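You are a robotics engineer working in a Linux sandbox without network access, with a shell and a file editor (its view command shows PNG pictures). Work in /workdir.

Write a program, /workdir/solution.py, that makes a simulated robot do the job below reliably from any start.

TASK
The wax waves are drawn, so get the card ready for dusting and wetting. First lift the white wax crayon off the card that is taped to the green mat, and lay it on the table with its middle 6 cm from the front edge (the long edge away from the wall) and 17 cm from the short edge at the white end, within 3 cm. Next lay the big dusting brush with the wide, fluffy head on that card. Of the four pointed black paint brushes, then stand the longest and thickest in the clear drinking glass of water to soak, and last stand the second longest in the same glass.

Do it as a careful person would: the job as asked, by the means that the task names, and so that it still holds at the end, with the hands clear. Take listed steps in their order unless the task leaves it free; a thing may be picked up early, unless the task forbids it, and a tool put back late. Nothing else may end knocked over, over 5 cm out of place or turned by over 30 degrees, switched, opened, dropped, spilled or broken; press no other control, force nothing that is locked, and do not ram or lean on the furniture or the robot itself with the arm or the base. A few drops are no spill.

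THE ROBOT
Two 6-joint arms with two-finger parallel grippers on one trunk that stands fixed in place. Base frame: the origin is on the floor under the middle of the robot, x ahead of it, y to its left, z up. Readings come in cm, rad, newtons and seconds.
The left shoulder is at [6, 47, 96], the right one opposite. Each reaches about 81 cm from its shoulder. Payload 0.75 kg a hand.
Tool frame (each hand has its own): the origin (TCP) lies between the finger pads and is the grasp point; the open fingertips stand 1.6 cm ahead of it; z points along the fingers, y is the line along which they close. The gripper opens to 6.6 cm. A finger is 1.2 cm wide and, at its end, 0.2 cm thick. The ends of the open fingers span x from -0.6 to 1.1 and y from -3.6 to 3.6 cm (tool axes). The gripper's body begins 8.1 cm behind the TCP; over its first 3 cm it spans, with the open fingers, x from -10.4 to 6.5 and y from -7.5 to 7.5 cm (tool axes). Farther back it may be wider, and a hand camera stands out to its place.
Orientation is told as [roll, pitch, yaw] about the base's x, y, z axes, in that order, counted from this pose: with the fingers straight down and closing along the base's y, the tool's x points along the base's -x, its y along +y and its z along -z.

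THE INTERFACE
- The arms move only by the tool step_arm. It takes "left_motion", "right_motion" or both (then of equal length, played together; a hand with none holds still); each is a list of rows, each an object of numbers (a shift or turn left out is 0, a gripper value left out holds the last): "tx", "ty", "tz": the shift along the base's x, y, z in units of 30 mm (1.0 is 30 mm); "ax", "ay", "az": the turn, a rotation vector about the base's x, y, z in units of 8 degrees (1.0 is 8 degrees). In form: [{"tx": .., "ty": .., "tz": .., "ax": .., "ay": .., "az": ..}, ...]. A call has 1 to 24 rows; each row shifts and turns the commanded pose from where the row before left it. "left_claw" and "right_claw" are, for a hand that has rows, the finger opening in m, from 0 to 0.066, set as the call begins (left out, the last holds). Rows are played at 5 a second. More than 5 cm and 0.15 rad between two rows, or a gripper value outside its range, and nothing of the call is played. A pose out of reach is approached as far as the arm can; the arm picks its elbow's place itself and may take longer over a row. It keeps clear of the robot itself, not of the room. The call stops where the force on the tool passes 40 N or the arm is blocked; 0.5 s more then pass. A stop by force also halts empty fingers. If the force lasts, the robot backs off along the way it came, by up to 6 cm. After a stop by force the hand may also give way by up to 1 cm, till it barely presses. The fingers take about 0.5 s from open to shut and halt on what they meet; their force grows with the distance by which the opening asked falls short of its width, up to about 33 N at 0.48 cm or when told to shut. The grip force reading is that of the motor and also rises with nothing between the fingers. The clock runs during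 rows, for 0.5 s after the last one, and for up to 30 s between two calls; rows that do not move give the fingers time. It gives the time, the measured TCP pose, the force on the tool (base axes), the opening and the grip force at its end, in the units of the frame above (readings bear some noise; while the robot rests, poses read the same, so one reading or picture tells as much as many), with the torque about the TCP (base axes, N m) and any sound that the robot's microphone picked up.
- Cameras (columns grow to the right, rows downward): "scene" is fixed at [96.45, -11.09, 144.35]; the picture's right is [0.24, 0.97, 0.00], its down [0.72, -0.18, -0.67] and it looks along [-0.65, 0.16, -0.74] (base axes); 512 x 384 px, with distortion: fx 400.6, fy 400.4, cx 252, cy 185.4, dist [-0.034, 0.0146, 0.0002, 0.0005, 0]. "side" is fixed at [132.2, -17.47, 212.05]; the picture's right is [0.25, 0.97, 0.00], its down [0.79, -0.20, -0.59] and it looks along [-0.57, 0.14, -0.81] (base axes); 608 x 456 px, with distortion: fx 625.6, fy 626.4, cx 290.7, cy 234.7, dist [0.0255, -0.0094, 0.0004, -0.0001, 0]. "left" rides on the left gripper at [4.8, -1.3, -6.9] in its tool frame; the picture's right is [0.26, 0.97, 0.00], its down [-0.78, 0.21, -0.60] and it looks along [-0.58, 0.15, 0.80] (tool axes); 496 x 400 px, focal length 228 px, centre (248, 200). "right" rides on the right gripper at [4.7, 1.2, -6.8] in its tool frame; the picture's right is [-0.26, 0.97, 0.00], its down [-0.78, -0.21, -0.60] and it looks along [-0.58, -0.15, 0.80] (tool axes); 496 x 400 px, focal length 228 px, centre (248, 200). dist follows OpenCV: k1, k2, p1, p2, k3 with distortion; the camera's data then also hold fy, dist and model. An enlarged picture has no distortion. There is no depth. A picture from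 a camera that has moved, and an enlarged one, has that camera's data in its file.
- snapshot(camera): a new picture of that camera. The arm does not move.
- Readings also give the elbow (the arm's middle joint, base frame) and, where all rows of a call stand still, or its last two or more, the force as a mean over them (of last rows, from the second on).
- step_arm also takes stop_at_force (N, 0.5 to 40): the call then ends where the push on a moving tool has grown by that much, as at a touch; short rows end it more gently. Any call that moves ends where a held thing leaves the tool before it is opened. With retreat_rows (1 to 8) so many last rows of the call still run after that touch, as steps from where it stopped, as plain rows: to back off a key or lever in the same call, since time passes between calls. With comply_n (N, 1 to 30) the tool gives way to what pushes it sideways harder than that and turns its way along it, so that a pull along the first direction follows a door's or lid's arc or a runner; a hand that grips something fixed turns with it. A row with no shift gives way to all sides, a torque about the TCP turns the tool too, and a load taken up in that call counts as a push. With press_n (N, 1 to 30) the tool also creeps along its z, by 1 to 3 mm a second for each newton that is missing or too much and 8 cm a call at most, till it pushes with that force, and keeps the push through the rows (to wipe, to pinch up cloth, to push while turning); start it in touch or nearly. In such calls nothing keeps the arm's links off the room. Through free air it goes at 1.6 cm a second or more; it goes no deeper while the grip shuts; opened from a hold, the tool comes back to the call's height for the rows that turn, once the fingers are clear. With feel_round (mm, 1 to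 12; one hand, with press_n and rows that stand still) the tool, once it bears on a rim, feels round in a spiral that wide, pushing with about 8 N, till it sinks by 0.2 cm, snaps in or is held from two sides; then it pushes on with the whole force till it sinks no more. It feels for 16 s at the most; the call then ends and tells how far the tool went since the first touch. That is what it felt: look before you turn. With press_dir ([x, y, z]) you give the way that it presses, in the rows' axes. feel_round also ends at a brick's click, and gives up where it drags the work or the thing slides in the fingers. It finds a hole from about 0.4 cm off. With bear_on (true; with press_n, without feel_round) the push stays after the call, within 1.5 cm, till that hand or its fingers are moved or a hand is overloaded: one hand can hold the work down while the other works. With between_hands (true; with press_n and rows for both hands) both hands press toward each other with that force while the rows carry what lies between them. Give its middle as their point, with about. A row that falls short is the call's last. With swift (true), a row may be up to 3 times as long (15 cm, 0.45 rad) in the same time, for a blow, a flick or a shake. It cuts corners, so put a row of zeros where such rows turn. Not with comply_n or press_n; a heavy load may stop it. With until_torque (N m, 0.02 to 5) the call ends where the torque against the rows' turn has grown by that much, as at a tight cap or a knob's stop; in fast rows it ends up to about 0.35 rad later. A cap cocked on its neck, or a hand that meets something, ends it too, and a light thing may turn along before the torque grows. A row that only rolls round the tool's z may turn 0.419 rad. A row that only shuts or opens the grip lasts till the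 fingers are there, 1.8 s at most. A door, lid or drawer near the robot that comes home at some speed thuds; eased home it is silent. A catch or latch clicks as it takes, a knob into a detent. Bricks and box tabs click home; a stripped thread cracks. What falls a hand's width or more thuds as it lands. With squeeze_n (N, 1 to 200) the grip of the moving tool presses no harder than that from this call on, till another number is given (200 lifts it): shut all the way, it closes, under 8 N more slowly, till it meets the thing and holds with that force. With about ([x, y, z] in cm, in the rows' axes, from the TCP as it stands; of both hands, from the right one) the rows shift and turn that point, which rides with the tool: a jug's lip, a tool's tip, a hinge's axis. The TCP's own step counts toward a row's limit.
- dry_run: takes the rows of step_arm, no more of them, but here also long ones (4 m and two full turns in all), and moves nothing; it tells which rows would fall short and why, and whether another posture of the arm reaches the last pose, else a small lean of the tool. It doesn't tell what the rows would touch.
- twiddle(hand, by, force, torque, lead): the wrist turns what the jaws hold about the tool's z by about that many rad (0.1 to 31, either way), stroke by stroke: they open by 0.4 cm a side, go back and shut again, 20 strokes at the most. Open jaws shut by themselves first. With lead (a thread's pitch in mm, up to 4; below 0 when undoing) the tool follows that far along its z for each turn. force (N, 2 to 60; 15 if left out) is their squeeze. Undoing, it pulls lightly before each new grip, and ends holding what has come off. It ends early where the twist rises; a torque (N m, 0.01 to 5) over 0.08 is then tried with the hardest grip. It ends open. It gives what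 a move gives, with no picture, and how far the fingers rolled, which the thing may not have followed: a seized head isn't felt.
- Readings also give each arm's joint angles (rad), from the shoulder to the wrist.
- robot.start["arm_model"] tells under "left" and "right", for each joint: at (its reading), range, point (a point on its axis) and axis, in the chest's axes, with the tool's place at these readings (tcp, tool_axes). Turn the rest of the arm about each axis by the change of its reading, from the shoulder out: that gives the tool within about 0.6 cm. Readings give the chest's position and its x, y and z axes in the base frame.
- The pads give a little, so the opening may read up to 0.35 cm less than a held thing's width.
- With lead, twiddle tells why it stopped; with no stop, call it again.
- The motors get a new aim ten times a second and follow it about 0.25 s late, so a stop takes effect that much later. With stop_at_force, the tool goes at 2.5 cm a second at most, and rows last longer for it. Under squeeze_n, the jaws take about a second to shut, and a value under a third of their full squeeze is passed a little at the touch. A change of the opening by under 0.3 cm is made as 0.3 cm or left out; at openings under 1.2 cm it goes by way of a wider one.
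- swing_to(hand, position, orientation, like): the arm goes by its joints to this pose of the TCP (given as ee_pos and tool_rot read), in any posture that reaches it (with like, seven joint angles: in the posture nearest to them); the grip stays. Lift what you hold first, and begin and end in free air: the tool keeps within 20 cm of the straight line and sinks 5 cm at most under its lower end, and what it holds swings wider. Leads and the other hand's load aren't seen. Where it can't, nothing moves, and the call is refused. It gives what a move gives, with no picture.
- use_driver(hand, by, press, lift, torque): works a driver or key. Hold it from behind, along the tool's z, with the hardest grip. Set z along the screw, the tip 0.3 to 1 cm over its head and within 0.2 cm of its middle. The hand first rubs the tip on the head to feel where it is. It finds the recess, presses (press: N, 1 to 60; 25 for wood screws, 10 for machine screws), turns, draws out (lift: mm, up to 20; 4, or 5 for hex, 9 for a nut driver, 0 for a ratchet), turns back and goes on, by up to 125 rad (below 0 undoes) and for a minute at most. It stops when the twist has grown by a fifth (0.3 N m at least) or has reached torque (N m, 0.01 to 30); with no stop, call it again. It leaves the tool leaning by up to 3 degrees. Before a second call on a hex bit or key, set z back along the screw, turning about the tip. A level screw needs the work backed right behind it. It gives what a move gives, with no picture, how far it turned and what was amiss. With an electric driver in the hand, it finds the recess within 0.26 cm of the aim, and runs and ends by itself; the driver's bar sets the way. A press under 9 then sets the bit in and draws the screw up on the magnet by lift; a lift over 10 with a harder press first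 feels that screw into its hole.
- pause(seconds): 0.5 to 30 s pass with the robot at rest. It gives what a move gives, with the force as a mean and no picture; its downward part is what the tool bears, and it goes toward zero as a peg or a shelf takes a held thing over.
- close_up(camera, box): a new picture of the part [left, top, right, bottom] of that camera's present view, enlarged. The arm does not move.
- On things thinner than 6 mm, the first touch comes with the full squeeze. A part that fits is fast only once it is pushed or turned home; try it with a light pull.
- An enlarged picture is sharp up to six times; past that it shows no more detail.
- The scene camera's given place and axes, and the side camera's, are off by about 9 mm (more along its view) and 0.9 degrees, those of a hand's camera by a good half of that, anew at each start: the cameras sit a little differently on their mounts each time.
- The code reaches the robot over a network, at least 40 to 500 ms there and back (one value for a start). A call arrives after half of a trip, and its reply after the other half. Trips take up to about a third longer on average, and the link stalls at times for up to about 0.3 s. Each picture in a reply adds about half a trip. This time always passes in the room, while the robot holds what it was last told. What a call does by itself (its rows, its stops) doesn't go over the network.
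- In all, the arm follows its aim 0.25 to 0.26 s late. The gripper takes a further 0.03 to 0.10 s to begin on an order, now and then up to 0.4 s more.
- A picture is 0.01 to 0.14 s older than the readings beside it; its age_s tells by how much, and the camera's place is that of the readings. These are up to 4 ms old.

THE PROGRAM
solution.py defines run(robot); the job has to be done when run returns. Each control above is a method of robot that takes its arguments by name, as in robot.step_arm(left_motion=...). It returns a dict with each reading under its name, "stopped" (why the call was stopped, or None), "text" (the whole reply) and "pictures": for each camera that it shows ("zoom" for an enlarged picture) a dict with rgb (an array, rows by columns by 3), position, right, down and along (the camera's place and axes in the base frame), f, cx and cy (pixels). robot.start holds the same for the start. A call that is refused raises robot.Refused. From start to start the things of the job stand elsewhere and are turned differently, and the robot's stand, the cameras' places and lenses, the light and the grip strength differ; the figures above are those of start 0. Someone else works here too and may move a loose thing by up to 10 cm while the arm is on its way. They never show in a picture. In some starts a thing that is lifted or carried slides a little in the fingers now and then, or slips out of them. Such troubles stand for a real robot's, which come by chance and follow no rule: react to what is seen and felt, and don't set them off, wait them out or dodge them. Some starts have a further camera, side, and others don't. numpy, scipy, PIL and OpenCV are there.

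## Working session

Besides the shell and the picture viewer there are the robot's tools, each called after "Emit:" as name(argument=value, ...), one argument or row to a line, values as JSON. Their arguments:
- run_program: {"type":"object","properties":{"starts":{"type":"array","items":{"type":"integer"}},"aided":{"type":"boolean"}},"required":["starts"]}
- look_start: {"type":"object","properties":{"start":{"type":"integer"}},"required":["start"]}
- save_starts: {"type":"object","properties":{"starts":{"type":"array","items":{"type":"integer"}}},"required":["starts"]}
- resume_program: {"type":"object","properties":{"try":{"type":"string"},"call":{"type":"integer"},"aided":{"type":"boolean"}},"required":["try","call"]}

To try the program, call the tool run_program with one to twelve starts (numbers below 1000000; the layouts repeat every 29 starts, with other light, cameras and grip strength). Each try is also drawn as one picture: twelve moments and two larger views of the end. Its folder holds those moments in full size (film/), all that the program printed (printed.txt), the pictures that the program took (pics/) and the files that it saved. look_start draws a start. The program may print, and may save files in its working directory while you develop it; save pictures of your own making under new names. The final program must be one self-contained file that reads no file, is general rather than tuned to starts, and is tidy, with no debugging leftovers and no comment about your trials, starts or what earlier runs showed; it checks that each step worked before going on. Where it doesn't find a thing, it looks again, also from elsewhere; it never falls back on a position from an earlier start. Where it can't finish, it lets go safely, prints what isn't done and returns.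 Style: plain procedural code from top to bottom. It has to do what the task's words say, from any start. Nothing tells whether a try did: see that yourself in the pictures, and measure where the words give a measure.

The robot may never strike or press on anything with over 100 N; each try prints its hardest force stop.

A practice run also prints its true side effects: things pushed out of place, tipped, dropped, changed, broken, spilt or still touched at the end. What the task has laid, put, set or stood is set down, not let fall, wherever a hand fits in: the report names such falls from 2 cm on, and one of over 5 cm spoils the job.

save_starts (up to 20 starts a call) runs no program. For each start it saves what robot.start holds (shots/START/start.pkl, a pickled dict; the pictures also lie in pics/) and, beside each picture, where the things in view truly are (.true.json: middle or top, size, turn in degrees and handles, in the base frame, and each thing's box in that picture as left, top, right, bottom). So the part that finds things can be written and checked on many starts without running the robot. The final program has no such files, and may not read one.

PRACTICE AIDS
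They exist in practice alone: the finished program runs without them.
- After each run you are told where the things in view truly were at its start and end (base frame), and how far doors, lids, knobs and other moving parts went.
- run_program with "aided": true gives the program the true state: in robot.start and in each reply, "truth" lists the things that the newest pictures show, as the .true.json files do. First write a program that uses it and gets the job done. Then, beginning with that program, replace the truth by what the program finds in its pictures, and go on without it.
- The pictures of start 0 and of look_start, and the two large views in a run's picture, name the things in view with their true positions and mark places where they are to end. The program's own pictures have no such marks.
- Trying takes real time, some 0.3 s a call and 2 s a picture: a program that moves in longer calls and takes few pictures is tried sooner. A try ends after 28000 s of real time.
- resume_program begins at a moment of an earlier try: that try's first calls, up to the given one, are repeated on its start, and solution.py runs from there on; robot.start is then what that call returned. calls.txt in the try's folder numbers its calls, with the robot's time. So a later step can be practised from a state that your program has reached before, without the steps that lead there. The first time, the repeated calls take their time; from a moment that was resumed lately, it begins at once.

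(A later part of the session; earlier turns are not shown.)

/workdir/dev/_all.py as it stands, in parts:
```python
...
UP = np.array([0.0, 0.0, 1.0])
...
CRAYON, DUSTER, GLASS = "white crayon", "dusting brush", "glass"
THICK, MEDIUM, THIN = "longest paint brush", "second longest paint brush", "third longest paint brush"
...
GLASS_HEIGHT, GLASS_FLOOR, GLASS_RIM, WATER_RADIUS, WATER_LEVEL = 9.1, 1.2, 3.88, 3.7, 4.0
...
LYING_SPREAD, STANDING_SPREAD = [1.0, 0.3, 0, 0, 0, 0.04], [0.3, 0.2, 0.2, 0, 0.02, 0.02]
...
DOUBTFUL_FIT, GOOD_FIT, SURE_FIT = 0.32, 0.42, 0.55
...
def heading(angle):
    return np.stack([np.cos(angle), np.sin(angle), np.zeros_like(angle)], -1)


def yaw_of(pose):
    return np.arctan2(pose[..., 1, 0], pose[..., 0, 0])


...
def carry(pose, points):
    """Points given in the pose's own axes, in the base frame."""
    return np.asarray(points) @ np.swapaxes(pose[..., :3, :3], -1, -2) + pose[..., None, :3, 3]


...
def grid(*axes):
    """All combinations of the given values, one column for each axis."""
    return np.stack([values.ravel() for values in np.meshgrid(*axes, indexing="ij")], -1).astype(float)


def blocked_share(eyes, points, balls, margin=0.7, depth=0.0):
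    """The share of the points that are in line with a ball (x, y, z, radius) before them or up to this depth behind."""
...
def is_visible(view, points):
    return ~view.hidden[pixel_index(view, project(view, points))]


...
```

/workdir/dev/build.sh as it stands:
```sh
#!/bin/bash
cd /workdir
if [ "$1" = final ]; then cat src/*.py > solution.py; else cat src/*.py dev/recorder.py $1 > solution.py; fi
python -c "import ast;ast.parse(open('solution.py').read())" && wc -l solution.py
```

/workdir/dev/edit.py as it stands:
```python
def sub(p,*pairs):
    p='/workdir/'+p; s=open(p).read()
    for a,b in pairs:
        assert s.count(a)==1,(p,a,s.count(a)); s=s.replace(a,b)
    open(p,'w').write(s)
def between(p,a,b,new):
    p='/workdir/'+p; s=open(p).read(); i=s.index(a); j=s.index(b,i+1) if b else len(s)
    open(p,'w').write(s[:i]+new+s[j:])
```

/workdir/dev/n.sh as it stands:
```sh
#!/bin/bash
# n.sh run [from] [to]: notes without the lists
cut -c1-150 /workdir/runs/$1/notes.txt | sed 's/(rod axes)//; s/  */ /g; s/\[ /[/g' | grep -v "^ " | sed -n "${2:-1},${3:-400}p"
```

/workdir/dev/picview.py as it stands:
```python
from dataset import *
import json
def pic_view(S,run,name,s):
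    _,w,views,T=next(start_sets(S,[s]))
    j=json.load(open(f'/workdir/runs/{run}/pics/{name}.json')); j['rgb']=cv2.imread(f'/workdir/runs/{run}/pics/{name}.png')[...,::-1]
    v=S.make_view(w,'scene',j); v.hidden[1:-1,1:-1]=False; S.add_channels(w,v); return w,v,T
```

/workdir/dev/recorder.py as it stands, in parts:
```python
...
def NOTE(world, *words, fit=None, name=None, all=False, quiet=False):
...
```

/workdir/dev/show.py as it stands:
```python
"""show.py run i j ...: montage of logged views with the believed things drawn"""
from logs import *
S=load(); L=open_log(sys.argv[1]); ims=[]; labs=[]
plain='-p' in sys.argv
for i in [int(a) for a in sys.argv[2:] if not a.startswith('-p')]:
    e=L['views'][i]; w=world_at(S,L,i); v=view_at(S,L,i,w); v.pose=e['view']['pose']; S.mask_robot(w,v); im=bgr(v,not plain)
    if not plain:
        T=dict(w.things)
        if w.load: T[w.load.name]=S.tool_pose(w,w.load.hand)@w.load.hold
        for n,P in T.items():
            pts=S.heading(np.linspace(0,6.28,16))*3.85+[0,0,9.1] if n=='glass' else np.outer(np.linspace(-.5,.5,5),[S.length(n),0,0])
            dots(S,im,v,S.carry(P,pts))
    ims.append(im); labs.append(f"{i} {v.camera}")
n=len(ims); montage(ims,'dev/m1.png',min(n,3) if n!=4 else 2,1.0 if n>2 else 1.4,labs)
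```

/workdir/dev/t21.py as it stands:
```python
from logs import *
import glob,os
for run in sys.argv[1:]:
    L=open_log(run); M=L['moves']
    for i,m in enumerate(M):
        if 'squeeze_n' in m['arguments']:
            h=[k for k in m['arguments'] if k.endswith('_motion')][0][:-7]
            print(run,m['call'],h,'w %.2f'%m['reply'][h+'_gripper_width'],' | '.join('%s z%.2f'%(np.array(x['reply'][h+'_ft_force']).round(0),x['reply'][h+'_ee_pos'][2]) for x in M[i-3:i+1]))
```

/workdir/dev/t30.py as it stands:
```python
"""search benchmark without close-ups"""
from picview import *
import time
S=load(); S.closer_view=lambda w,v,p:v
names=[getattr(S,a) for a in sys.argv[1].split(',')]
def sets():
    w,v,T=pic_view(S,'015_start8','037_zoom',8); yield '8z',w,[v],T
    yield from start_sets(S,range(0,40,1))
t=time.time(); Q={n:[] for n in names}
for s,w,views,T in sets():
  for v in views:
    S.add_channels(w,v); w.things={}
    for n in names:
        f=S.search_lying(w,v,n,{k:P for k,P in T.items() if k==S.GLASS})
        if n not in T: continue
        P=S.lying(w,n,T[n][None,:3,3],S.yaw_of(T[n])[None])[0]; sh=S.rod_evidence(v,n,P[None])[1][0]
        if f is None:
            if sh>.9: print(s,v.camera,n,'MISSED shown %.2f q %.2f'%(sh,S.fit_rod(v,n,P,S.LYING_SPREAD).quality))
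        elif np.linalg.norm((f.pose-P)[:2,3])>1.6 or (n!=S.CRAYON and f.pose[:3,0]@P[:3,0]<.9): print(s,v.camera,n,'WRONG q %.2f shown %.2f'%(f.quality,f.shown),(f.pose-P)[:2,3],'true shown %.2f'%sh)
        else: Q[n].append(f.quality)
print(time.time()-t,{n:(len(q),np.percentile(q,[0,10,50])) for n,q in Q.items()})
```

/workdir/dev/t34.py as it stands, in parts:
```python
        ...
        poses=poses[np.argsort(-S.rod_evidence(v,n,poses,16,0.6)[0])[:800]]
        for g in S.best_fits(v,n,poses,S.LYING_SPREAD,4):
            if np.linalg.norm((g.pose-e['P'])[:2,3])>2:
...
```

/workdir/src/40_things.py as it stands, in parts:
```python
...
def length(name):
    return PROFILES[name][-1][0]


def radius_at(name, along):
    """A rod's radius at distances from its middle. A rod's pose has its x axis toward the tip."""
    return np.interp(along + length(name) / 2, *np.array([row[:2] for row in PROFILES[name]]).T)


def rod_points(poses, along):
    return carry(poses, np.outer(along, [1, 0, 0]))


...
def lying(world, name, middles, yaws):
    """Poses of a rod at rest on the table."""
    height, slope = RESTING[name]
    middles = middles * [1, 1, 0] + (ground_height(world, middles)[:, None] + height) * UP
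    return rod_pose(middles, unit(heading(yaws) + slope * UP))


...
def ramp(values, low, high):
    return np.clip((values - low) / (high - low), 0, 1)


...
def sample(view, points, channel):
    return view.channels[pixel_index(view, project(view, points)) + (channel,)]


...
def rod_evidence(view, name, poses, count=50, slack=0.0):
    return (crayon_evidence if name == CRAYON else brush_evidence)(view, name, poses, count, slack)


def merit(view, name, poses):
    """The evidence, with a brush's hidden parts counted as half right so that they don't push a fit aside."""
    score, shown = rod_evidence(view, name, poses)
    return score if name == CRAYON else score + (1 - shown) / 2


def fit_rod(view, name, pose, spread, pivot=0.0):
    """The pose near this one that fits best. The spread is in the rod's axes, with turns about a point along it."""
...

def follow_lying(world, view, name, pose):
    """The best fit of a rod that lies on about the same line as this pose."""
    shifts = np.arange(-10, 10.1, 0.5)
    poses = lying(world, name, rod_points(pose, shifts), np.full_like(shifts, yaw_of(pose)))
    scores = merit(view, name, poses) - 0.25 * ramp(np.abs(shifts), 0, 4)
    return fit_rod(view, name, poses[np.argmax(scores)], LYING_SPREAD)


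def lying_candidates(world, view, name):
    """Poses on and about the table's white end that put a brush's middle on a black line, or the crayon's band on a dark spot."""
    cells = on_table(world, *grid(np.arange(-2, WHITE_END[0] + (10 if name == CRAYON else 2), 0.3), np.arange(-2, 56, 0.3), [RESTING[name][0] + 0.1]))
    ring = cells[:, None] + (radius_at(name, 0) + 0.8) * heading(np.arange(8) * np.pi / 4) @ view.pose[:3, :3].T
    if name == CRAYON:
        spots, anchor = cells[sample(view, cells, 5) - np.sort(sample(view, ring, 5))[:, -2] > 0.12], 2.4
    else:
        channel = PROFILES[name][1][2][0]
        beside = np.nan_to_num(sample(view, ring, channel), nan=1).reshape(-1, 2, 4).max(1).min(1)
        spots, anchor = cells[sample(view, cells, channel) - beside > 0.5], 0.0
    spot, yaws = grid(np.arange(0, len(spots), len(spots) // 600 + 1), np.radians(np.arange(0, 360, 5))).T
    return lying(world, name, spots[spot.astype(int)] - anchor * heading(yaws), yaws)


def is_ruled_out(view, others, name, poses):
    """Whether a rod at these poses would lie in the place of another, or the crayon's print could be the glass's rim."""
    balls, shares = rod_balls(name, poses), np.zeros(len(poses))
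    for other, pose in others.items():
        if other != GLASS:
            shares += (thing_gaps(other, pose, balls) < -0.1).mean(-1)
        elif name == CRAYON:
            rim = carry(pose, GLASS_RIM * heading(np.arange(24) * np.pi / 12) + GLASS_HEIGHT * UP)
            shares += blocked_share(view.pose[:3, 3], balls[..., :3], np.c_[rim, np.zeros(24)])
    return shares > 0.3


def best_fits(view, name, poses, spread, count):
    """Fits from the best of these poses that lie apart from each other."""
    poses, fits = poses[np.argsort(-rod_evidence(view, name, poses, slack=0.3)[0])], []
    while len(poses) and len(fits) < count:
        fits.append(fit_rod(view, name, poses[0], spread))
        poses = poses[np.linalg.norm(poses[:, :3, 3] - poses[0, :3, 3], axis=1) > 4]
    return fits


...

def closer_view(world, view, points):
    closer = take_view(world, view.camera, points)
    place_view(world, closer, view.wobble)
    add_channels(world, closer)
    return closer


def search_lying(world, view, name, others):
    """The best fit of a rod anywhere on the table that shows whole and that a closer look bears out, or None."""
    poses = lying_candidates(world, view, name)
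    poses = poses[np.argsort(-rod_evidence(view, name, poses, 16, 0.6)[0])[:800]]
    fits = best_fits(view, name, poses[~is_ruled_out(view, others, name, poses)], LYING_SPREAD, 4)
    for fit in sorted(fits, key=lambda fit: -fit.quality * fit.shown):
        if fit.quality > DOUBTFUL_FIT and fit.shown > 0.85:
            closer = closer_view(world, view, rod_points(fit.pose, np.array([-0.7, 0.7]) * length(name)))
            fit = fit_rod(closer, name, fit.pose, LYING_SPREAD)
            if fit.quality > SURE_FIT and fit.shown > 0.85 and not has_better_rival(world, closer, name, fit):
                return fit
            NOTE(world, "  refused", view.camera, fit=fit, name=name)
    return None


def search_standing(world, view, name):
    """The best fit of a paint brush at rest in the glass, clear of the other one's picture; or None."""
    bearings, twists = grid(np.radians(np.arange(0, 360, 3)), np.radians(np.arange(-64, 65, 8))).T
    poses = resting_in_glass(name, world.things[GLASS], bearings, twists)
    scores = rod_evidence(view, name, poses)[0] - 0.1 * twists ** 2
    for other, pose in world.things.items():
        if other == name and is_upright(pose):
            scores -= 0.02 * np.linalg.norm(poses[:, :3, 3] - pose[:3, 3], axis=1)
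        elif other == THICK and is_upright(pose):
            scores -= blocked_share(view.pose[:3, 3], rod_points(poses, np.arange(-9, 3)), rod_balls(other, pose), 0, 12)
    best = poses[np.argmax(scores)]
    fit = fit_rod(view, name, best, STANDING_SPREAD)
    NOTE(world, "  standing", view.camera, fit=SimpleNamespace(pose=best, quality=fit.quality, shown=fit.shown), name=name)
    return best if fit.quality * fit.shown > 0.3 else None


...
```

View /workdir/dev/m1.png

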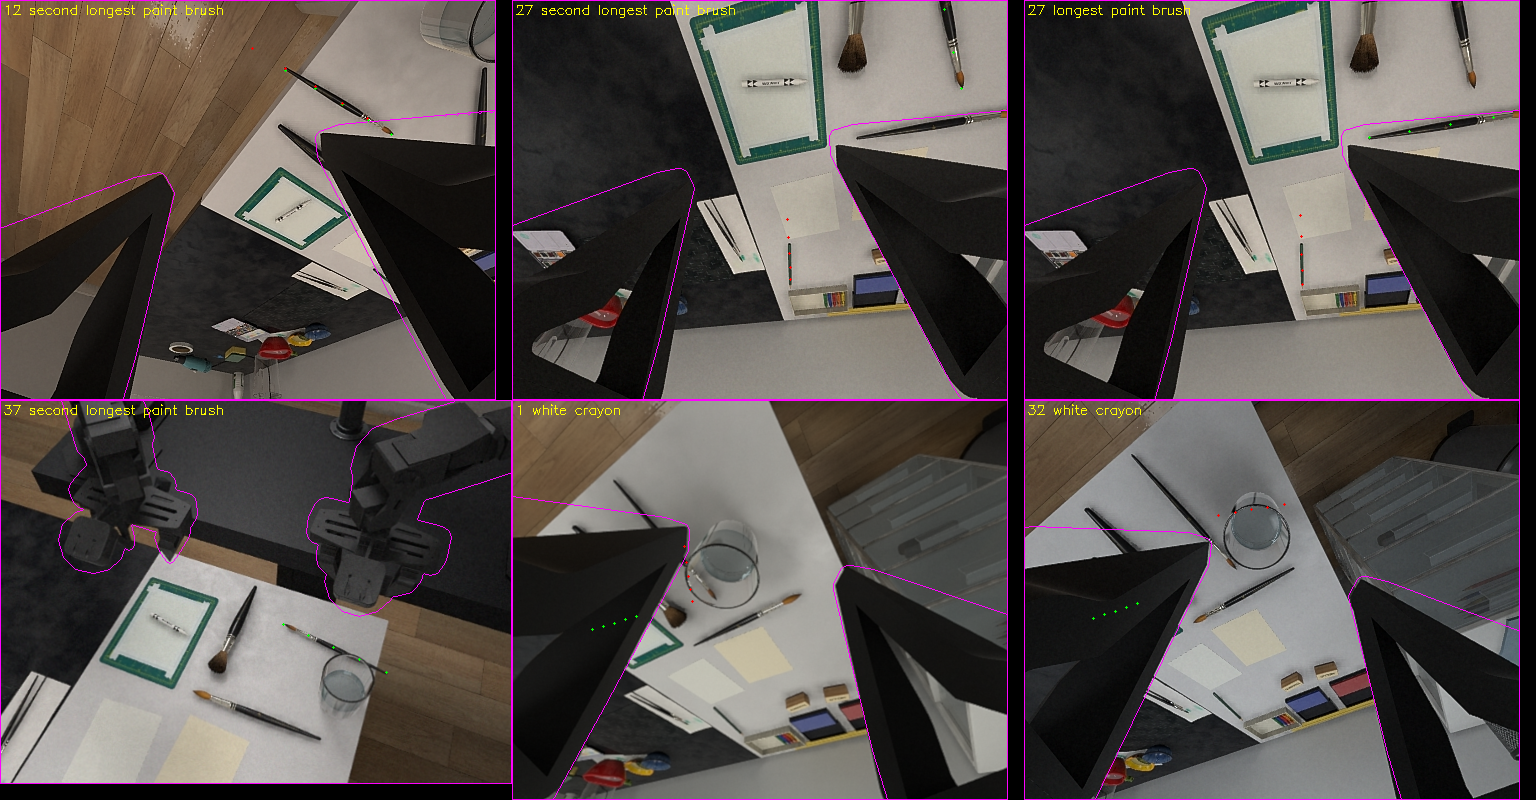

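```bash
cd /workdir; export OPENBLAS_NUM_THREADS=1; cat > /tmp/e.py <<'EOF'
import sys; sys.path.insert(0,'/workdir/dev')
from edit import *
between('src/40_things.py','def follow_lying','def lying_candidates','''def follow_lying(world, view, name, pose):
    """The best fit of a rod that lies on about the same line as this pose, or turned round about its handle."""
    shifts, flips = grid(np.arange(-10, 10.1, 0.5), [0, 1]).T
    poses = lying(world, name, rod_points(pose, shifts - 0.36 * length(name) * flips), yaw_of(pose) + np.pi * flips)
    scores = merit(view, name, poses) - 0.25 * ramp(np.abs(shifts), 0, 4) - 0.1 * flips
    return fit_rod(view, name, poses[np.argmax(scores)], LYING_SPREAD)


''')
between('src/40_things.py','def best_fits','def closer_view','''def best_fits(view, name, poses):
    """Fits from the four best of these poses that lie apart from each other, the best fit first."""
    poses, fits = poses[np.argsort(-rod_evidence(view, name, poses, slack=0.3)[0])], []
    while len(poses) and len(fits) < 4:
        fits.append(fit_rod(view, name, poses[0], LYING_SPREAD))
        poses = poses[np.linalg.norm(poses[:, :3, 3] - poses[0, :3, 3], axis=1) > 4]
    return sorted(fits, key=lambda fit: -fit.quality * fit.shown)


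def is_this_brush(world, view, name, fit):
    """Whether the fit shows from butt to hair, has orange hair, and isn't bettered by a brush of another size."""
    hair = rod_points(fit.pose, length(name) / 2 - np.linspace(1.2, 2.2, 5))
    if not is_visible(view, rod_points(fit.pose, np.linspace(-0.55, 0.45, 20) * length(name))).all() or sample(view, hair, 1).mean() < 0.4:
        return False
    for rival in {DUSTER, THICK, MEDIUM, THIN} - {name}:
        quality = follow_lying(world, view, rival, fit.pose).quality
        NOTE(world, "  rival", name[:14], rival[:14], fit.quality, quality, quiet=quality < fit.quality - 0.15)
        if quality > fit.quality + 0.12 * (name != DUSTER and radius_at(rival, 0) < radius_at(name, 0)):
            return False
    return True


''')
between('src/40_things.py','def search_lying','def search_standing','''def search_lying(world, view, name, others):
    """The best fit of a rod anywhere on the table that a closer look bears out, or None."""
    poses = lying_candidates(world, view, name)
    poses = poses[np.argsort(-rod_evidence(view, name, poses, 16, 0.6)[0])[:800]]
    for fit in best_fits(view, name, poses[~is_ruled_out(view, others, name, poses)]):
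        if fit.quality > DOUBTFUL_FIT and fit.shown > 0.9 and not is_ruled_out(view, others, name, fit.pose[None])[0]:
            closer = closer_view(world, view, rod_points(fit.pose, np.array([-0.7, 0.7]) * length(name)))
            fit = follow_lying(world, closer, name, fit.pose)
            if fit.quality > SURE_FIT and (name == CRAYON or is_this_brush(world, closer, name, fit)):
                return fit
            NOTE(world, "  refused", view.camera, fit=fit, name=name)
    return None


''')
sub('src/40_things.py',('''            rim = carry(pose, GLASS_RIM * heading(np.arange(24) * np.pi / 12) + GLASS_HEIGHT * UP)
            shares += blocked_share(view.pose[:3, 3], balls[..., :3], np.c_[rim, np.zeros(24)])
''','''            shares += blocked_share(view.pose[:3, 3], balls[..., :3], np.c_[carry(pose, np.outer([3, 6, 9], UP)), [GLASS_RIM] * 3], 0.3)
'''),("could be the glass's rim","could be a part of the glass"))
sub('dev/t34.py',('S.best_fits(v,n,poses,S.LYING_SPREAD,4)','S.best_fits(v,n,poses)'))
EOF
python /tmp/e.py; python dev/t30.py DUSTER,THICK > /tmp/o1 & python dev/t30.py MEDIUM,CRAYON > /tmp/o2; wait; cat /tmp/o1 /tmp/o2; dev/build.sh
```

```text
2 scene dusting brush MISSED shown 0.97 q 0.77
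24 right dusting brush MISSED shown 0.92 q 0.73
108.48902559280396 {'dusting brush': (42, array([0.56, 0.64, 0.81])), 'longest paint brush': (51, array([0.67, 0.77, 0.89]))}
4 left second longest paint brush MISSED shown 0.91 q 0.90
10 scene second longest paint brush MISSED shown 1.00 q 0.58
13 right white crayon WRONG q 0.55 shown 1.00 [ 32.17 -15.17] true shown 0.00
19 scene second longest paint brush MISSED shown 1.00 q 0.61
21 scene second longest paint brush MISSED shown 1.00 q 0.54
24 left second longest paint brush MISSED shown 0.97 q 0.86
27 left second longest paint brush MISSED shown 0.91 q 0.93
27 left white crayon MISSED shown 1.00 q 0.25
31 scene second longest paint brush MISSED shown 1.00 q 0.66
37 scene second longest paint brush MISSED shown 1.00 q 0.46
38 scene second longest paint brush MISSED shown 1.00 q 0.60
38 left white crayon MISSED shown 1.00 q -0.00
125.8347897529602 {'second longest paint brush': (43, array([0.62, 0.73, 0.87])), 'white crayon': (81, array([0.64, 0.79, 0.9 ]))}
1625 solution.py
```

Emit:
run_program(
  starts=[9,10,8,6],
  aided=true,
)

```text
start 9: the program ran to its end; ended at 352 s after 173 calls; force stops 0; side effects: none; picture: runs/016_start9/film.png
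truly, at the start (base frame, cm): white wax crayon middle [37.9, -17.8, 76.7], turned 79.0 degrees; front of the craft table top [35.5, -55.0, 76.0], turned -90.0 degrees; soft dusting brush middle [34.9, -6.7, 77.0], turned 4.0 degrees; watercolour card middle [38.8, -18.9, 76.2], turned -90.0 degrees; thick paint brush middle [49.3, 7.6, 76.6], turned -98.0 degrees; brush glass top [26.4, 15.9, 77.2], turned -107.0 degrees; medium paint brush middle [34.9, 3.1, 76.4], turned -3.0 degrees; brush glass middle [26.4, 15.9, 80.6], turned -107.0 degrees; left-edge tape strip middle [39.0, -13.5, 76.3], turned 180.0 degrees; bottom-edge tape strip middle [31.8, -18.9, 76.2], turned -90.0 degrees; small craft mat middle [39.0, -19.0, 76.1], turned -90.0 degrees; right-edge tape strip middle [38.9, -24.4, 76.3], turned -179.0 degrees; top-edge tape strip middle [45.7, -18.9, 76.2], turned -90.0 degrees; practice card middle [61.0, -16.0, 76.0], turned -86.0 degrees; flat greeting card middle [59.0, -2.0, 76.0], turned -93.0 degrees; fine paint brush middle [62.2, -32.6, 76.3], turned 4.0 degrees
truly, at the end (base frame, cm): white wax crayon middle [28.1, 1.0, 76.4], turned 0.0 degrees; front of the craft table top [35.5, -55.0, 76.0], turned -90.0 degrees; soft dusting brush middle [38.1, -18.5, 77.2], turned -2.0 degrees; watercolour card middle [39.7, -18.3, 76.2], turned -90.0 degrees; thick paint brush middle [29.0, 18.5, 86.2], turned -136.0 degrees; brush glass top [26.4, 15.9, 77.2], turned -107.0 degrees; medium paint brush middle [24.3, 13.6, 85.2], turned 63.0 degrees; brush glass middle [26.4, 15.9, 80.6], turned -107.0 degrees; bottom-edge tape strip middle [32.7, -18.3, 76.2], turned -90.0 degrees; right-edge tape strip middle [39.8, -23.8, 76.3], turned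 -180.0 degrees; small craft mat middle [39.9, -18.4, 76.1], turned -90.0 degrees
The job is done.
cpu 30.1 pictures 76 MB 445

start 10: the program ran to its end; ended at 308 s after 171 calls; force stops 0; side effects: none; picture: runs/016_start10/film.png
truly, at the start (base frame, cm): white wax crayon middle [60.6, -7.0, 76.7], turned 124.0 degrees; front of the craft table top [85.2, -35.0, 76.0], turned -45.0 degrees; soft dusting brush middle [49.5, -1.4, 77.0], turned 45.0 degrees; watercolour card middle [62.0, -7.1, 76.2], turned -45.0 degrees; thick paint brush middle [53.1, 14.8, 76.6], turned -45.0 degrees; brush glass top [38.1, 15.1, 77.2], turned -149.0 degrees; medium paint brush middle [39.7, 3.2, 76.4], turned 34.0 degrees; brush glass middle [38.1, 15.1, 80.6], turned -149.0 degrees; left-edge tape strip middle [58.3, -3.2, 76.3], turned -135.0 degrees; flat greeting card middle [64.3, 19.1, 76.0], turned -48.0 degrees
truly, at the end (base frame, cm): white wax crayon middle [40.5, 0.3, 76.4], turned 31.0 degrees; front of the craft table top [85.2, -35.0, 76.0], turned -45.0 degrees; soft dusting brush middle [58.7, -9.7, 77.3], turned 45.0 degrees; watercolour card middle [61.7, -6.6, 76.2], turned -45.0 degrees; thick paint brush middle [39.9, 18.2, 86.2], turned -121.0 degrees; brush glass top [38.1, 15.1, 77.2], turned -149.0 degrees; medium paint brush middle [36.2, 12.7, 85.2], turned 68.0 degrees; wiping cloth middle [41.8, 67.0, 88.3], its own corners [[27.4, 67.3, 88.3], [41.0, 53.0, 88.3], [55.5, 66.5, 88.4], [41.9, 80.9, 88.3]], 100% lying open; brush glass middle [38.1, 15.1, 80.6], turned -149.0 degrees
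The job is done.
cpu 32.4 pictures 76 MB 433

start 8: the program ran to its end; ended at 251 s after 168 calls; force stops 0; side effects: none; picture: runs/016_start8/film.png
truly, at the start (base frame, cm): white wax crayon middle [37.9, -17.8, 76.7], turned 79.0 degrees; front of the craft table top [35.5, -55.0, 76.0], turned -90.0 degrees; soft dusting brush middle [34.0, -6.0, 77.0], turned 0.0 degrees; watercolour card middle [38.8, -18.9, 76.2], turned -90.0 degrees; thick paint brush middle [48.0, 2.9, 76.6], turned -90.0 degrees; brush glass top [40.2, 15.3, 77.2], turned -44.0 degrees; medium paint brush middle [31.5, 11.8, 76.4], turned -98.0 degrees; left-edge tape strip middle [39.0, -13.5, 76.3], turned 180.0 degrees; bottom-edge tape strip middle [31.8, -18.9, 76.2], turned -90.0 degrees; small craft mat middle [39.0, -19.0, 76.1], turned -90.0 degrees; right-edge tape strip middle [38.9, -24.4, 76.3], turned -180.0 degrees; top-edge tape strip middle [45.7, -18.9, 76.2], turned -90.0 degrees; brush glass middle [40.2, 15.3, 80.6], turned -44.0 degrees; practice card middle [61.0, -16.0, 76.0], turned -86.0 degrees; flat greeting card middle [59.0, -2.0, 76.0], turned -93.0 degrees; fine paint brush middle [62.2, -32.7, 76.3], turned 4.0 degrees
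truly, at the end (base frame, cm): white wax crayon middle [27.1, 3.4, 76.4], turned 80.0 degrees; front of the craft table top [35.5, -55.0, 76.0], turned -90.0 degrees; soft dusting brush middle [37.3, -19.1, 77.3], turned -1.0 degrees; watercolour card middle [39.5, -19.0, 76.2], turned -90.0 degrees; thick paint brush middle [43.8, 15.8, 86.2], turned -168.0 degrees; brush glass top [40.2, 15.3, 77.2], turned -44.0 degrees; medium paint brush middle [43.3, 14.5, 85.3], turned -172.0 degrees; brush glass middle [40.2, 15.3, 80.6], turned -44.0 degrees; right-edge tape strip middle [39.7, -24.5, 76.3], turned -179.0 degrees; small craft mat middle [39.7, -19.1, 76.1], turned -90.0 degrees; bottom-edge tape strip middle [32.6, -19.0, 76.2], turned -90.0 degrees; top-edge tape strip middle [46.5, -19.0, 76.2], turned -90.0 degrees; left-edge tape strip middle [39.7, -13.5, 76.3], turned 180.0 degrees; fine paint brush middle [62.2, -32.7, 76.3], turned 4.0 degrees
The job is done.
cpu 29.7 pictures 76 MB 390

start 6: the program ran to its end; ended at 323 s after 186 calls; force stops 0; side effects: none; picture: runs/016_start6/film.png
truly, at the start (base frame, cm): white wax crayon middle [37.9, -17.8, 76.7], turned 79.0 degrees; front of the craft table top [35.5, -55.0, 76.0], turned -90.0 degrees; soft dusting brush middle [34.0, -6.0, 77.0], turned 0.0 degrees; watercolour card middle [38.8, -18.9, 76.2], turned -90.0 degrees; thick paint brush middle [48.0, 2.9, 76.6], turned -90.0 degrees; brush glass top [37.6, 12.4, 77.2], turned -52.0 degrees; medium paint brush middle [36.1, 1.0, 76.4], turned 0.0 degrees; brush glass middle [37.6, 12.4, 80.6], turned -52.0 degrees; bottom-edge tape strip middle [31.8, -18.9, 76.2], turned -90.0 degrees; small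 craft mat middle [39.0, -19.0, 76.1], turned -90.0 degrees; left-edge tape strip middle [39.0, -13.5, 76.3], turned 180.0 degrees; right-edge tape strip middle [38.9, -24.4, 76.3], turned -180.0 degrees; top-edge tape strip middle [45.7, -18.9, 76.2], turned -90.0 degrees; flat greeting card middle [59.0, -2.0, 76.0], turned -93.0 degrees; practice card middle [61.0, -16.0, 76.0], turned -86.0 degrees; fine paint brush middle [62.2, -32.7, 76.3], turned 4.0 degrees
truly, at the end (base frame, cm): white wax crayon middle [28.7, 4.5, 76.4], turned 1.0 degrees; soft dusting brush middle [37.9, -18.7, 77.2], turned -1.0 degrees; watercolour card middle [39.4, -18.6, 76.2], turned -90.0 degrees; thick paint brush middle [39.4, 15.6, 86.2], turned -121.0 degrees; brush glass top [37.6, 12.4, 77.2], turned -52.0 degrees; medium paint brush middle [37.0, 9.3, 85.3], turned 99.0 degrees; right-edge tape strip middle [39.5, -24.1, 76.3], turned -180.0 degrees; bottom-edge tape strip middle [32.4, -18.5, 76.2], turned -90.0 degrees; small craft mat middle [39.6, -18.7, 76.1], turned -90.0 degrees; left-edge tape strip middle [39.6, -13.1, 76.3], turned 180.0 degrees; top-edge tape strip middle [46.3, -18.6, 76.2], turned -90.0 degrees; brush glass middle [37.6, 12.4, 80.6], turned -52.0 degrees
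Trying again, as something has moved while the hand was on its way.
The job is done.
cpu 31.4 pictures 82 MB 409
```

```bash
cd /workdir; for s in 9 10; do echo == $s; dev/n.sh 016_start$s; done; python dev/t21.py 016_start9 016_start10 016_start8 016_start6
```

```text
== 9
[30 v12 80s] search scene glass q 1.05 shown 1.00 err [0.07 -0.1 0. ]
[31 v13 80s] search scene dusting brush q 0.91 shown 1.00 err [-0.2 -0.02 0. ] yaw 4.2/4.0 pitch 2.9/3
[32 v14 80s] search scene longest paint q 0.74 shown 1.00 err [-0.04 0.23 -0.05] yaw -98.1/-98.0 pitch 0.0/0
[33 v15 80s] search scene second longest q 0.93 shown 1.00 err [-0.21 -0.02 0.02] yaw -2.7/-3.0 pitch 0.6/1
[34 v16 80s] search scene white crayon q 0.96 shown 1.00 err [0.89 0.13 -0.08] yaw -100.1/79.0 pitch 0.0/0
[34 v16 80s] round set()
[34 v16 80s] plan white crayon right 1.0 [-10. 0. 180.] 0.26
[38 v18 102s] own white crayon q 0.72 shown 1.00 err [0.41 0.11 -0.08] yaw -100.2/79.0 pitch 0.0/0
[46 v20 116s] shut right off [0.2 0.17 0.19] 0.74 0.8 23.9
[55 v24 134s] release white crayon q 0.00 shown 0.00 err [0.14 0.11 0.19] yaw -179.9/0.0 pitch -0.4/28
[63 v27 148s] round set()
[63 v27 148s] plan dusting brush right -0.5 [10. 0. 180.] 0.07
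[68 v29 166s] own dusting brush q 1.00 shown 0.76 err [-0.01 0.09 -0. ] yaw 4.6/4.0 pitch 2.9/3
[76 v31 180s] shut right off [0.08 0.13 0.27] 1.77 1.9 23.9
[80 v33 185s] calibrate left 135 169 0.11
[85 v35 195s] release dusting brush q 0.00 shown 0.00 err [-0.06 -0.24 0.2 ] yaw 0.3/-1.0 pitch 3.1/10
[92 v38 205s] round set()
[92 v38 205s] plan longest paint brush left -2.5 [10. 8. 180.] 1.24
[95 v40 212s] own longest paint q 0.91 shown 0.83 err [-0.16 0.16 -0.05] yaw -98.0/-98.0 pitch -0.0/0
[103 v42 226s] shut left off [0.19 -0.18 0.4 ] 0.97 1.04 23.9
[111 v47 236s] hold scene 0.0 0.0 longest paint q 0.18 shown 0.54 err [0.44 -0.04 1.02] yaw -141.7/-141.0 pitch -64.3/59
[111 v47 236s] hold right 1.0 -0.04 longest paint q 0.74 shown 0.77 err [-0.05 0.8 0.36] yaw -140.1/-141.0 pitch -57.7/59
[111 v47 236s] assumed longest paint q 0.00 shown 0.00 err [-0.27 0.21 0.31] yaw -137.7/-141.0 pitch -59.7/59
[121 v53 253s] release longest paint q 0.00 shown 0.00 err [-0.02 0.76 0.29] yaw -134.5/-135.0 pitch -60.3/61
[132 v57 275s] standing left longest paint q 0.73 shown 0.97 err [0.12 0.11 -0. ] yaw -134.7/-137.0 pitch -53.1/53
[133 v57 281s] round set()
[133 v57 281s] plan second longest paint brush left -2.0 [10. -8. 0.] 1.92
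[136 v59 287s] own second longest q 0.94 shown 0.91 err [0.49 0.03 0.02] yaw -2.8/-3.0 pitch 0.6/1
[144 v61 301s] shut left off [0.2 -0.09 0.26] 0.74 0.77 24.6
[152 v66 312s] hold scene -0.5 0.0 second longest q 0.19 shown 0.62 err [0.29 0.26 0.89] yaw 58.5/64.0 pitch -68.1/65
[152 v66 312s] hold right 1.0 -0.12 second longest q 0.76 shown 0.41 err [1. -0.2 0.36] yaw 67.9/64.0 pitch -60.1/65
[152 v66 312s] assumed second longest q 0.00 shown 0.00 err [0.47 -0.03 0.19] yaw 63.9/64.0 pitch -63.0/65
[162 v72 329s] release second longest q 0.00 shown 0.00 err [1.18 -0.14 0.26] yaw 60.4/55.0 pitch -64.3/70
[172 v76 348s] standing left longest paint q 0.76 shown 1.00 err [0.11 0.24 0.02] yaw -132.4/-136.0 pitch -53.3/53
[172 v76 348s] standing left second longest q 0.71 shown 1.00 err [0.09 -0.05 -0.08] yaw 60.5/63.0 pitch -52.9/54
[173 v76 352s] round set()
The job is done.
cpu 30.1 pictures 76 MB 445
== 10
[29 v12 74s] search scene glass q 0.81 shown 1.00 err [-0.24 0.24 0. ]
[30 v13 74s] search scene dusting brush q 0.91 shown 1.00 err [0.05 -0.25 -0.03] yaw 45.8/45.0 pitch 2.9/3
[31 v14 74s] search scene longest paint q 0.88 shown 1.00 err [0.05 -0.04 -0.05] yaw -44.7/-45.0 pitch 0.0/0
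[32 v15 74s] search scene second longest q 0.95 shown 1.00 err [0.13 -0.11 0.02] yaw 33.7/34.0 pitch 0.6/1
[33 v16 74s] search scene white crayon q 0.98 shown 1.00 err [0.36 0.29 -0.08] yaw -55.4/124.0 pitch 0.0/0
[33 v16 74s] round set()
[33 v16 74s] plan white crayon right 1.0 [-10. 30. 180.] 8.05
[37 v18 90s] follow right glass q 0.23 shown 0.75 err [0.33 -0.5 -0.03]
[37 v18 90s] search scene glass none
[37 v18 90s] search right glass none
[37 v18 90s] own white crayon q 0.66 shown 1.00 err [0.2 0.5 -0.08] yaw -51.4/124.0 pitch 0.0/0
[42 v20 97s] follow right longest paint q 0.51 shown 0.86 err [0.59 -0.43 -0.05] yaw -48.9/-45.0 pitch 0.0/0
[42 v20 97s] search scene longest paint none
[42 v20 97s] search right longest paint none
[43 v20 102s] leg right off [0.52 0.09 1.35] turn [0.8 -1.15 -0.19]
[45 v20 104s] shut right off [0.53 0.24 0.89] 0.76 0.8 22.9
[50 v22 114s] follow scene longest paint q 0.44 shown 0.86 err [7.66 0.14 -0.05] yaw 133.4/-45.0 pitch -0.0/0
[55 v24 122s] leg right off [0.08 0.18 1.08] turn [0.85 -0.36 0.06]
[55 v24 122s] release white crayon q 0.00 shown 0.00 err [0.54 0.33 0.88] yaw -150.1/31.0 pitch -0.7/36
[63 v27 134s] round set()
[63 v27 134s] plan dusting brush right -2.0 [28. 0. 0.] 2.3
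[66 v29 142s] own dusting brush q 0.73 shown 1.00 err [1.37 -0.44 -0.01] yaw 45.3/45.0 pitch 2.9/3
[71 v31 149s] changed set() ['glass', 'dusting brush', 'longest paint brush', 'second longest paint brush', 'white crayon'] [0.01 0. 1.56 0. 0.78 
[74 v31 155s] shut right off [0.15 0.44 0.7 ] 1.76 1.84 18.9
[83 v35 167s] leg right off [0.26 0.16 1.14] turn [0.35 -0.72 -0.04]
[83 v35 167s] release dusting brush q 0.00 shown 0.00 err [1.9 -0.28 0.65] yaw 45.0/45.0 pitch 3.6/3
[90 v38 178s] round set()
[90 v38 178s] plan longest paint brush left -2.5 [10. 0. 0.] 0.56
[93 v40 184s] own longest paint q 0.83 shown 0.80 err [0.43 0.12 -0.05] yaw -45.0/-45.0 pitch 0.0/0
[101 v42 197s] shut left off [0.02 -0.16 0.19] 1.01 1.04 19.4
[109 v47 208s] hold scene -0.5 0.0 longest paint q 0.81 shown 0.43 err [0.18 0.53 0.45] yaw -124.5/-122.0 pitch -59.7/60
[109 v47 208s] hold right -0.5 0.04 longest paint q 0.60 shown 0.46 err [-0.03 0.11 0.2 ] yaw -122.2/-122.0 pitch -58.8/60
[109 v47 208s] assumed longest paint q 0.00 shown 0.00 err [0.52 0.07 0.22] yaw -124.1/-122.0 pitch -58.5/60
[119 v53 222s] release longest paint q 0.00 shown 0.00 err [0.23 0.44 0.45] yaw -119.9/-118.0 pitch -60.1/59
[129 v57 238s] standing left longest paint q 0.84 shown 1.00 err [-0.01 0.24 -0.44] yaw -119.0/-119.0 pitch -53.1/53
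[130 v57 242s] round set()
[130 v57 242s] plan second longest paint brush left -2.0 [0. -8. 0.] 1.54
[134 v59 251s] own second longest q 0.96 shown 0.82 err [0.37 -0. 0.02] yaw 33.1/34.0 pitch 0.6/1
[142 v61 263s] shut left off [0.06 -0.02 0.3 ] 0.76 0.77 21.3
[150 v66 273s] hold scene 0.0 0.0 second longest q 0.82 shown 0.41 err [0.5 0.01 -0.13] yaw 66.5/62.0 pitch -61.2/72
[150 v66 273s] hold right 0.0 -0.04 second longest q 0.68 shown 0.35 err [0.07 0.01 0.01] yaw 62.9/62.0 pitch -62.3/72
[150 v66 273s] assumed second longest q 0.00 shown 0.00 err [0.18 -0.02 -0.08] yaw 62.5/62.0 pitch -63.7/72
[160 v72 287s] release second longest q 0.00 shown 0.00 err [0.56 0.16 -0.06] yaw 60.3/55.0 pitch -64.2/75
[170 v76 304s] standing left longest paint q 0.74 shown 1.00 err [-0.19 0.2 -0.65] yaw -119.7/-121.0 pitch -53.7/53
[170 v76 304s] standing left second longest q 0.74 shown 1.00 err [0.59 0.02 0.27] yaw 69.0/68.0 pitch -52.9/58
[171 v76 308s] round set()
The job is done.
cpu 32.4 pictures 76 MB 433
016_start9 45 right w 1.36 [2. 1. 6.] z82.12 | [-9. -8.  5.] z79.68 | [-7. -8. 12.] z78.24 | [-1.  1.  3.] z78.23
016_start9 75 right w 2.53 [ -9. -12.   3.] z81.36 | [ -9. -13.   4.] z79.24 | [-14. -18.  15.] z77.77 | [-1.  0.  5.] z77.77
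016_start9 102 left w 1.59 [-10.   9.   2.] z81.05 | [-15.  13.   4.] z78.90 | [-21.  17.  14.] z77.60 | [-16.  14.   3.] z77.60
016_start9 143 left w 1.33 [-9. 14.  3.] z81.20 | [-9. 13.  4.] z79.06 | [-12.  18.  14.] z77.71 | [-5.  9.  5.] z77.66
016_start10 44 right w 1.37 [-25. -14.   3.] z80.09 | [-26. -17.   4.] z78.44 | [-26. -18.  11.] z78.05 | [-13.  -9.   5.] z77.87
016_start10 73 right w 2.41 [-13. -13.   4.] z80.38 | [-13. -16.   5.] z78.56 | [-21. -21.  14.] z77.69 | [-8. -9.  3.] z77.69
016_start10 100 left w 1.66 [ 4. -2.  6.] z81.46 | [-10.   8.   4.] z79.60 | [-19.  15.  13.] z77.78 | [ 7. -5. 11.] z77.79
016_start10 141 left w 1.30 [ 2. -4.  5.] z81.46 | [-2.  2.  4.] z79.38 | [-12.  18.  15.] z77.91 | [-11.  13.   3.] z77.86
016_start8 42 right w 1.41 [-8. -8.  4.] z81.53 | [-11.  -9.   4.] z79.50 | [-11. -11.  14.] z77.78 | [-2. -1.  7.] z77.83
016_start8 69 right w 2.62 [ -8. -11.   4.] z81.37 | [2. 5. 6.] z79.45 | [-14. -19.  15.] z77.64 | [-6. -6.  8.] z77.62
016_start8 97 left w 1.66 [-16.  15.   4.] z81.35 | [-16.  16.   5.] z79.40 | [-18.  19.   9.] z78.06 | [-7.  6.  3.] z78.04
016_start8 137 left w 1.32 [ 2. -3.  6.] z81.14 | [-4.  6.  5.] z79.07 | [-11.   8.  20.] z77.84 | [-7.  2. 11.] z77.74
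016_start6 45 right w 1.42 [-10.  -9.   4.] z81.98 | [-10.  -9.   6.] z79.93 | [-10.  -9.  12.] z78.33 | [-7. -4.  4.] z78.36
016_start6 75 right w 2.56 [ -8. -12.   4.] z81.19 | [-1. -2.  6.] z79.43 | [-10. -12.  14.] z77.70 | [-2. -2.  9.] z77.72
016_start6 112 left w 1.52 [-9.  6.  4.] z81.24 | [-17.  10.   5.] z78.98 | [-20.  14.  11.] z77.59 | [-15.  10.   3.] z77.58
016_start6 154 left w 1.32 [ 2. -4.  6.] z81.55 | [-3.  5.  4.] z79.28 | [-9. 13. 10.] z77.71 | [-3.  7.  3.] z77.71
```

View /workdir/runs/016_start10/film.png

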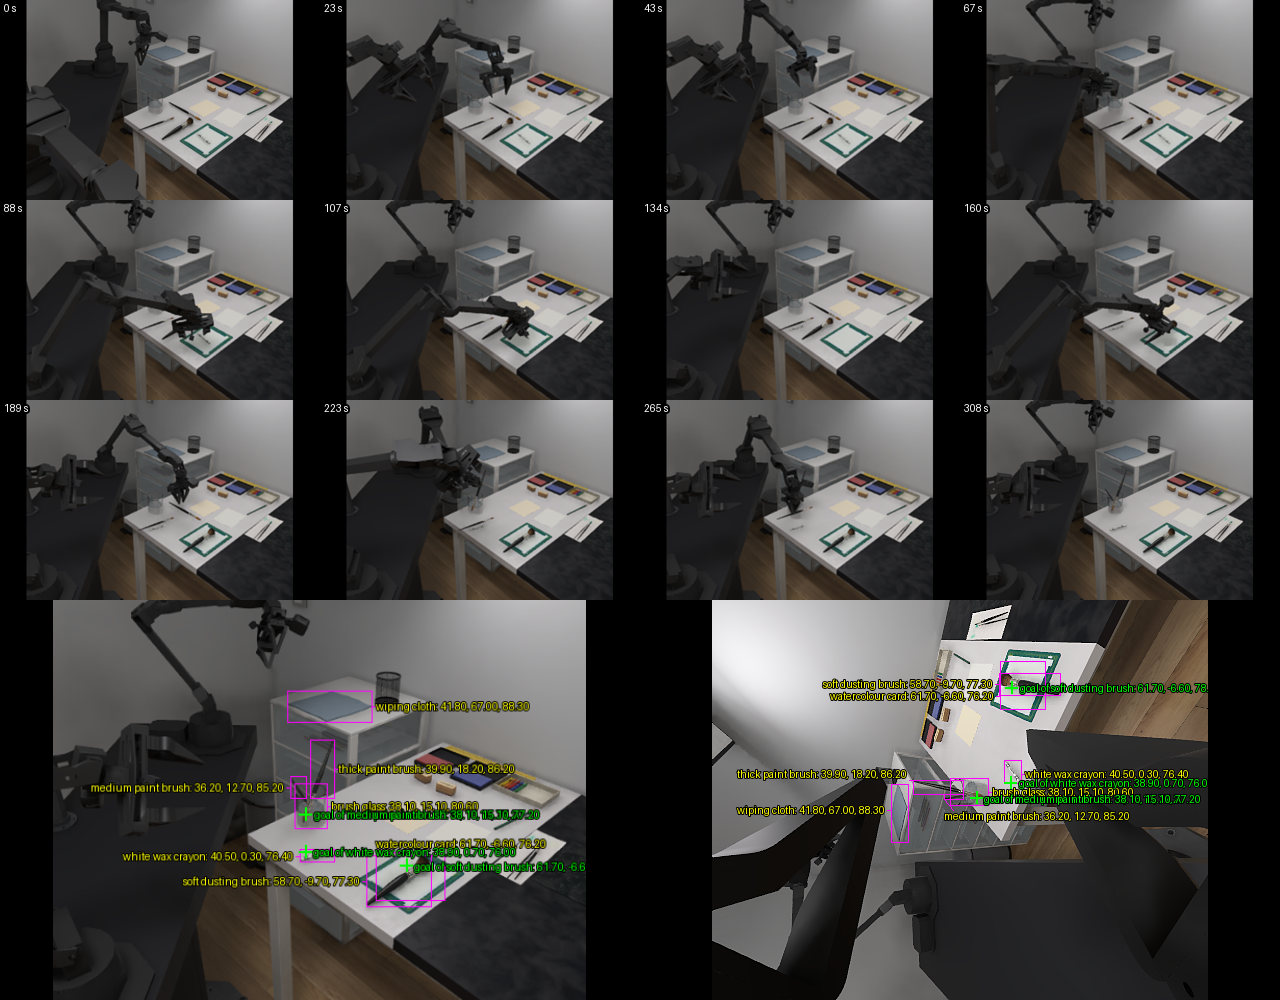

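```bash
cd /workdir; export OPENBLAS_NUM_THREADS=1; python dev/show.py 016_start10 17 20 21 28 30 33; grep -n "calibrate" runs/016_start10/notes.txt
```

```text
(no output)
```

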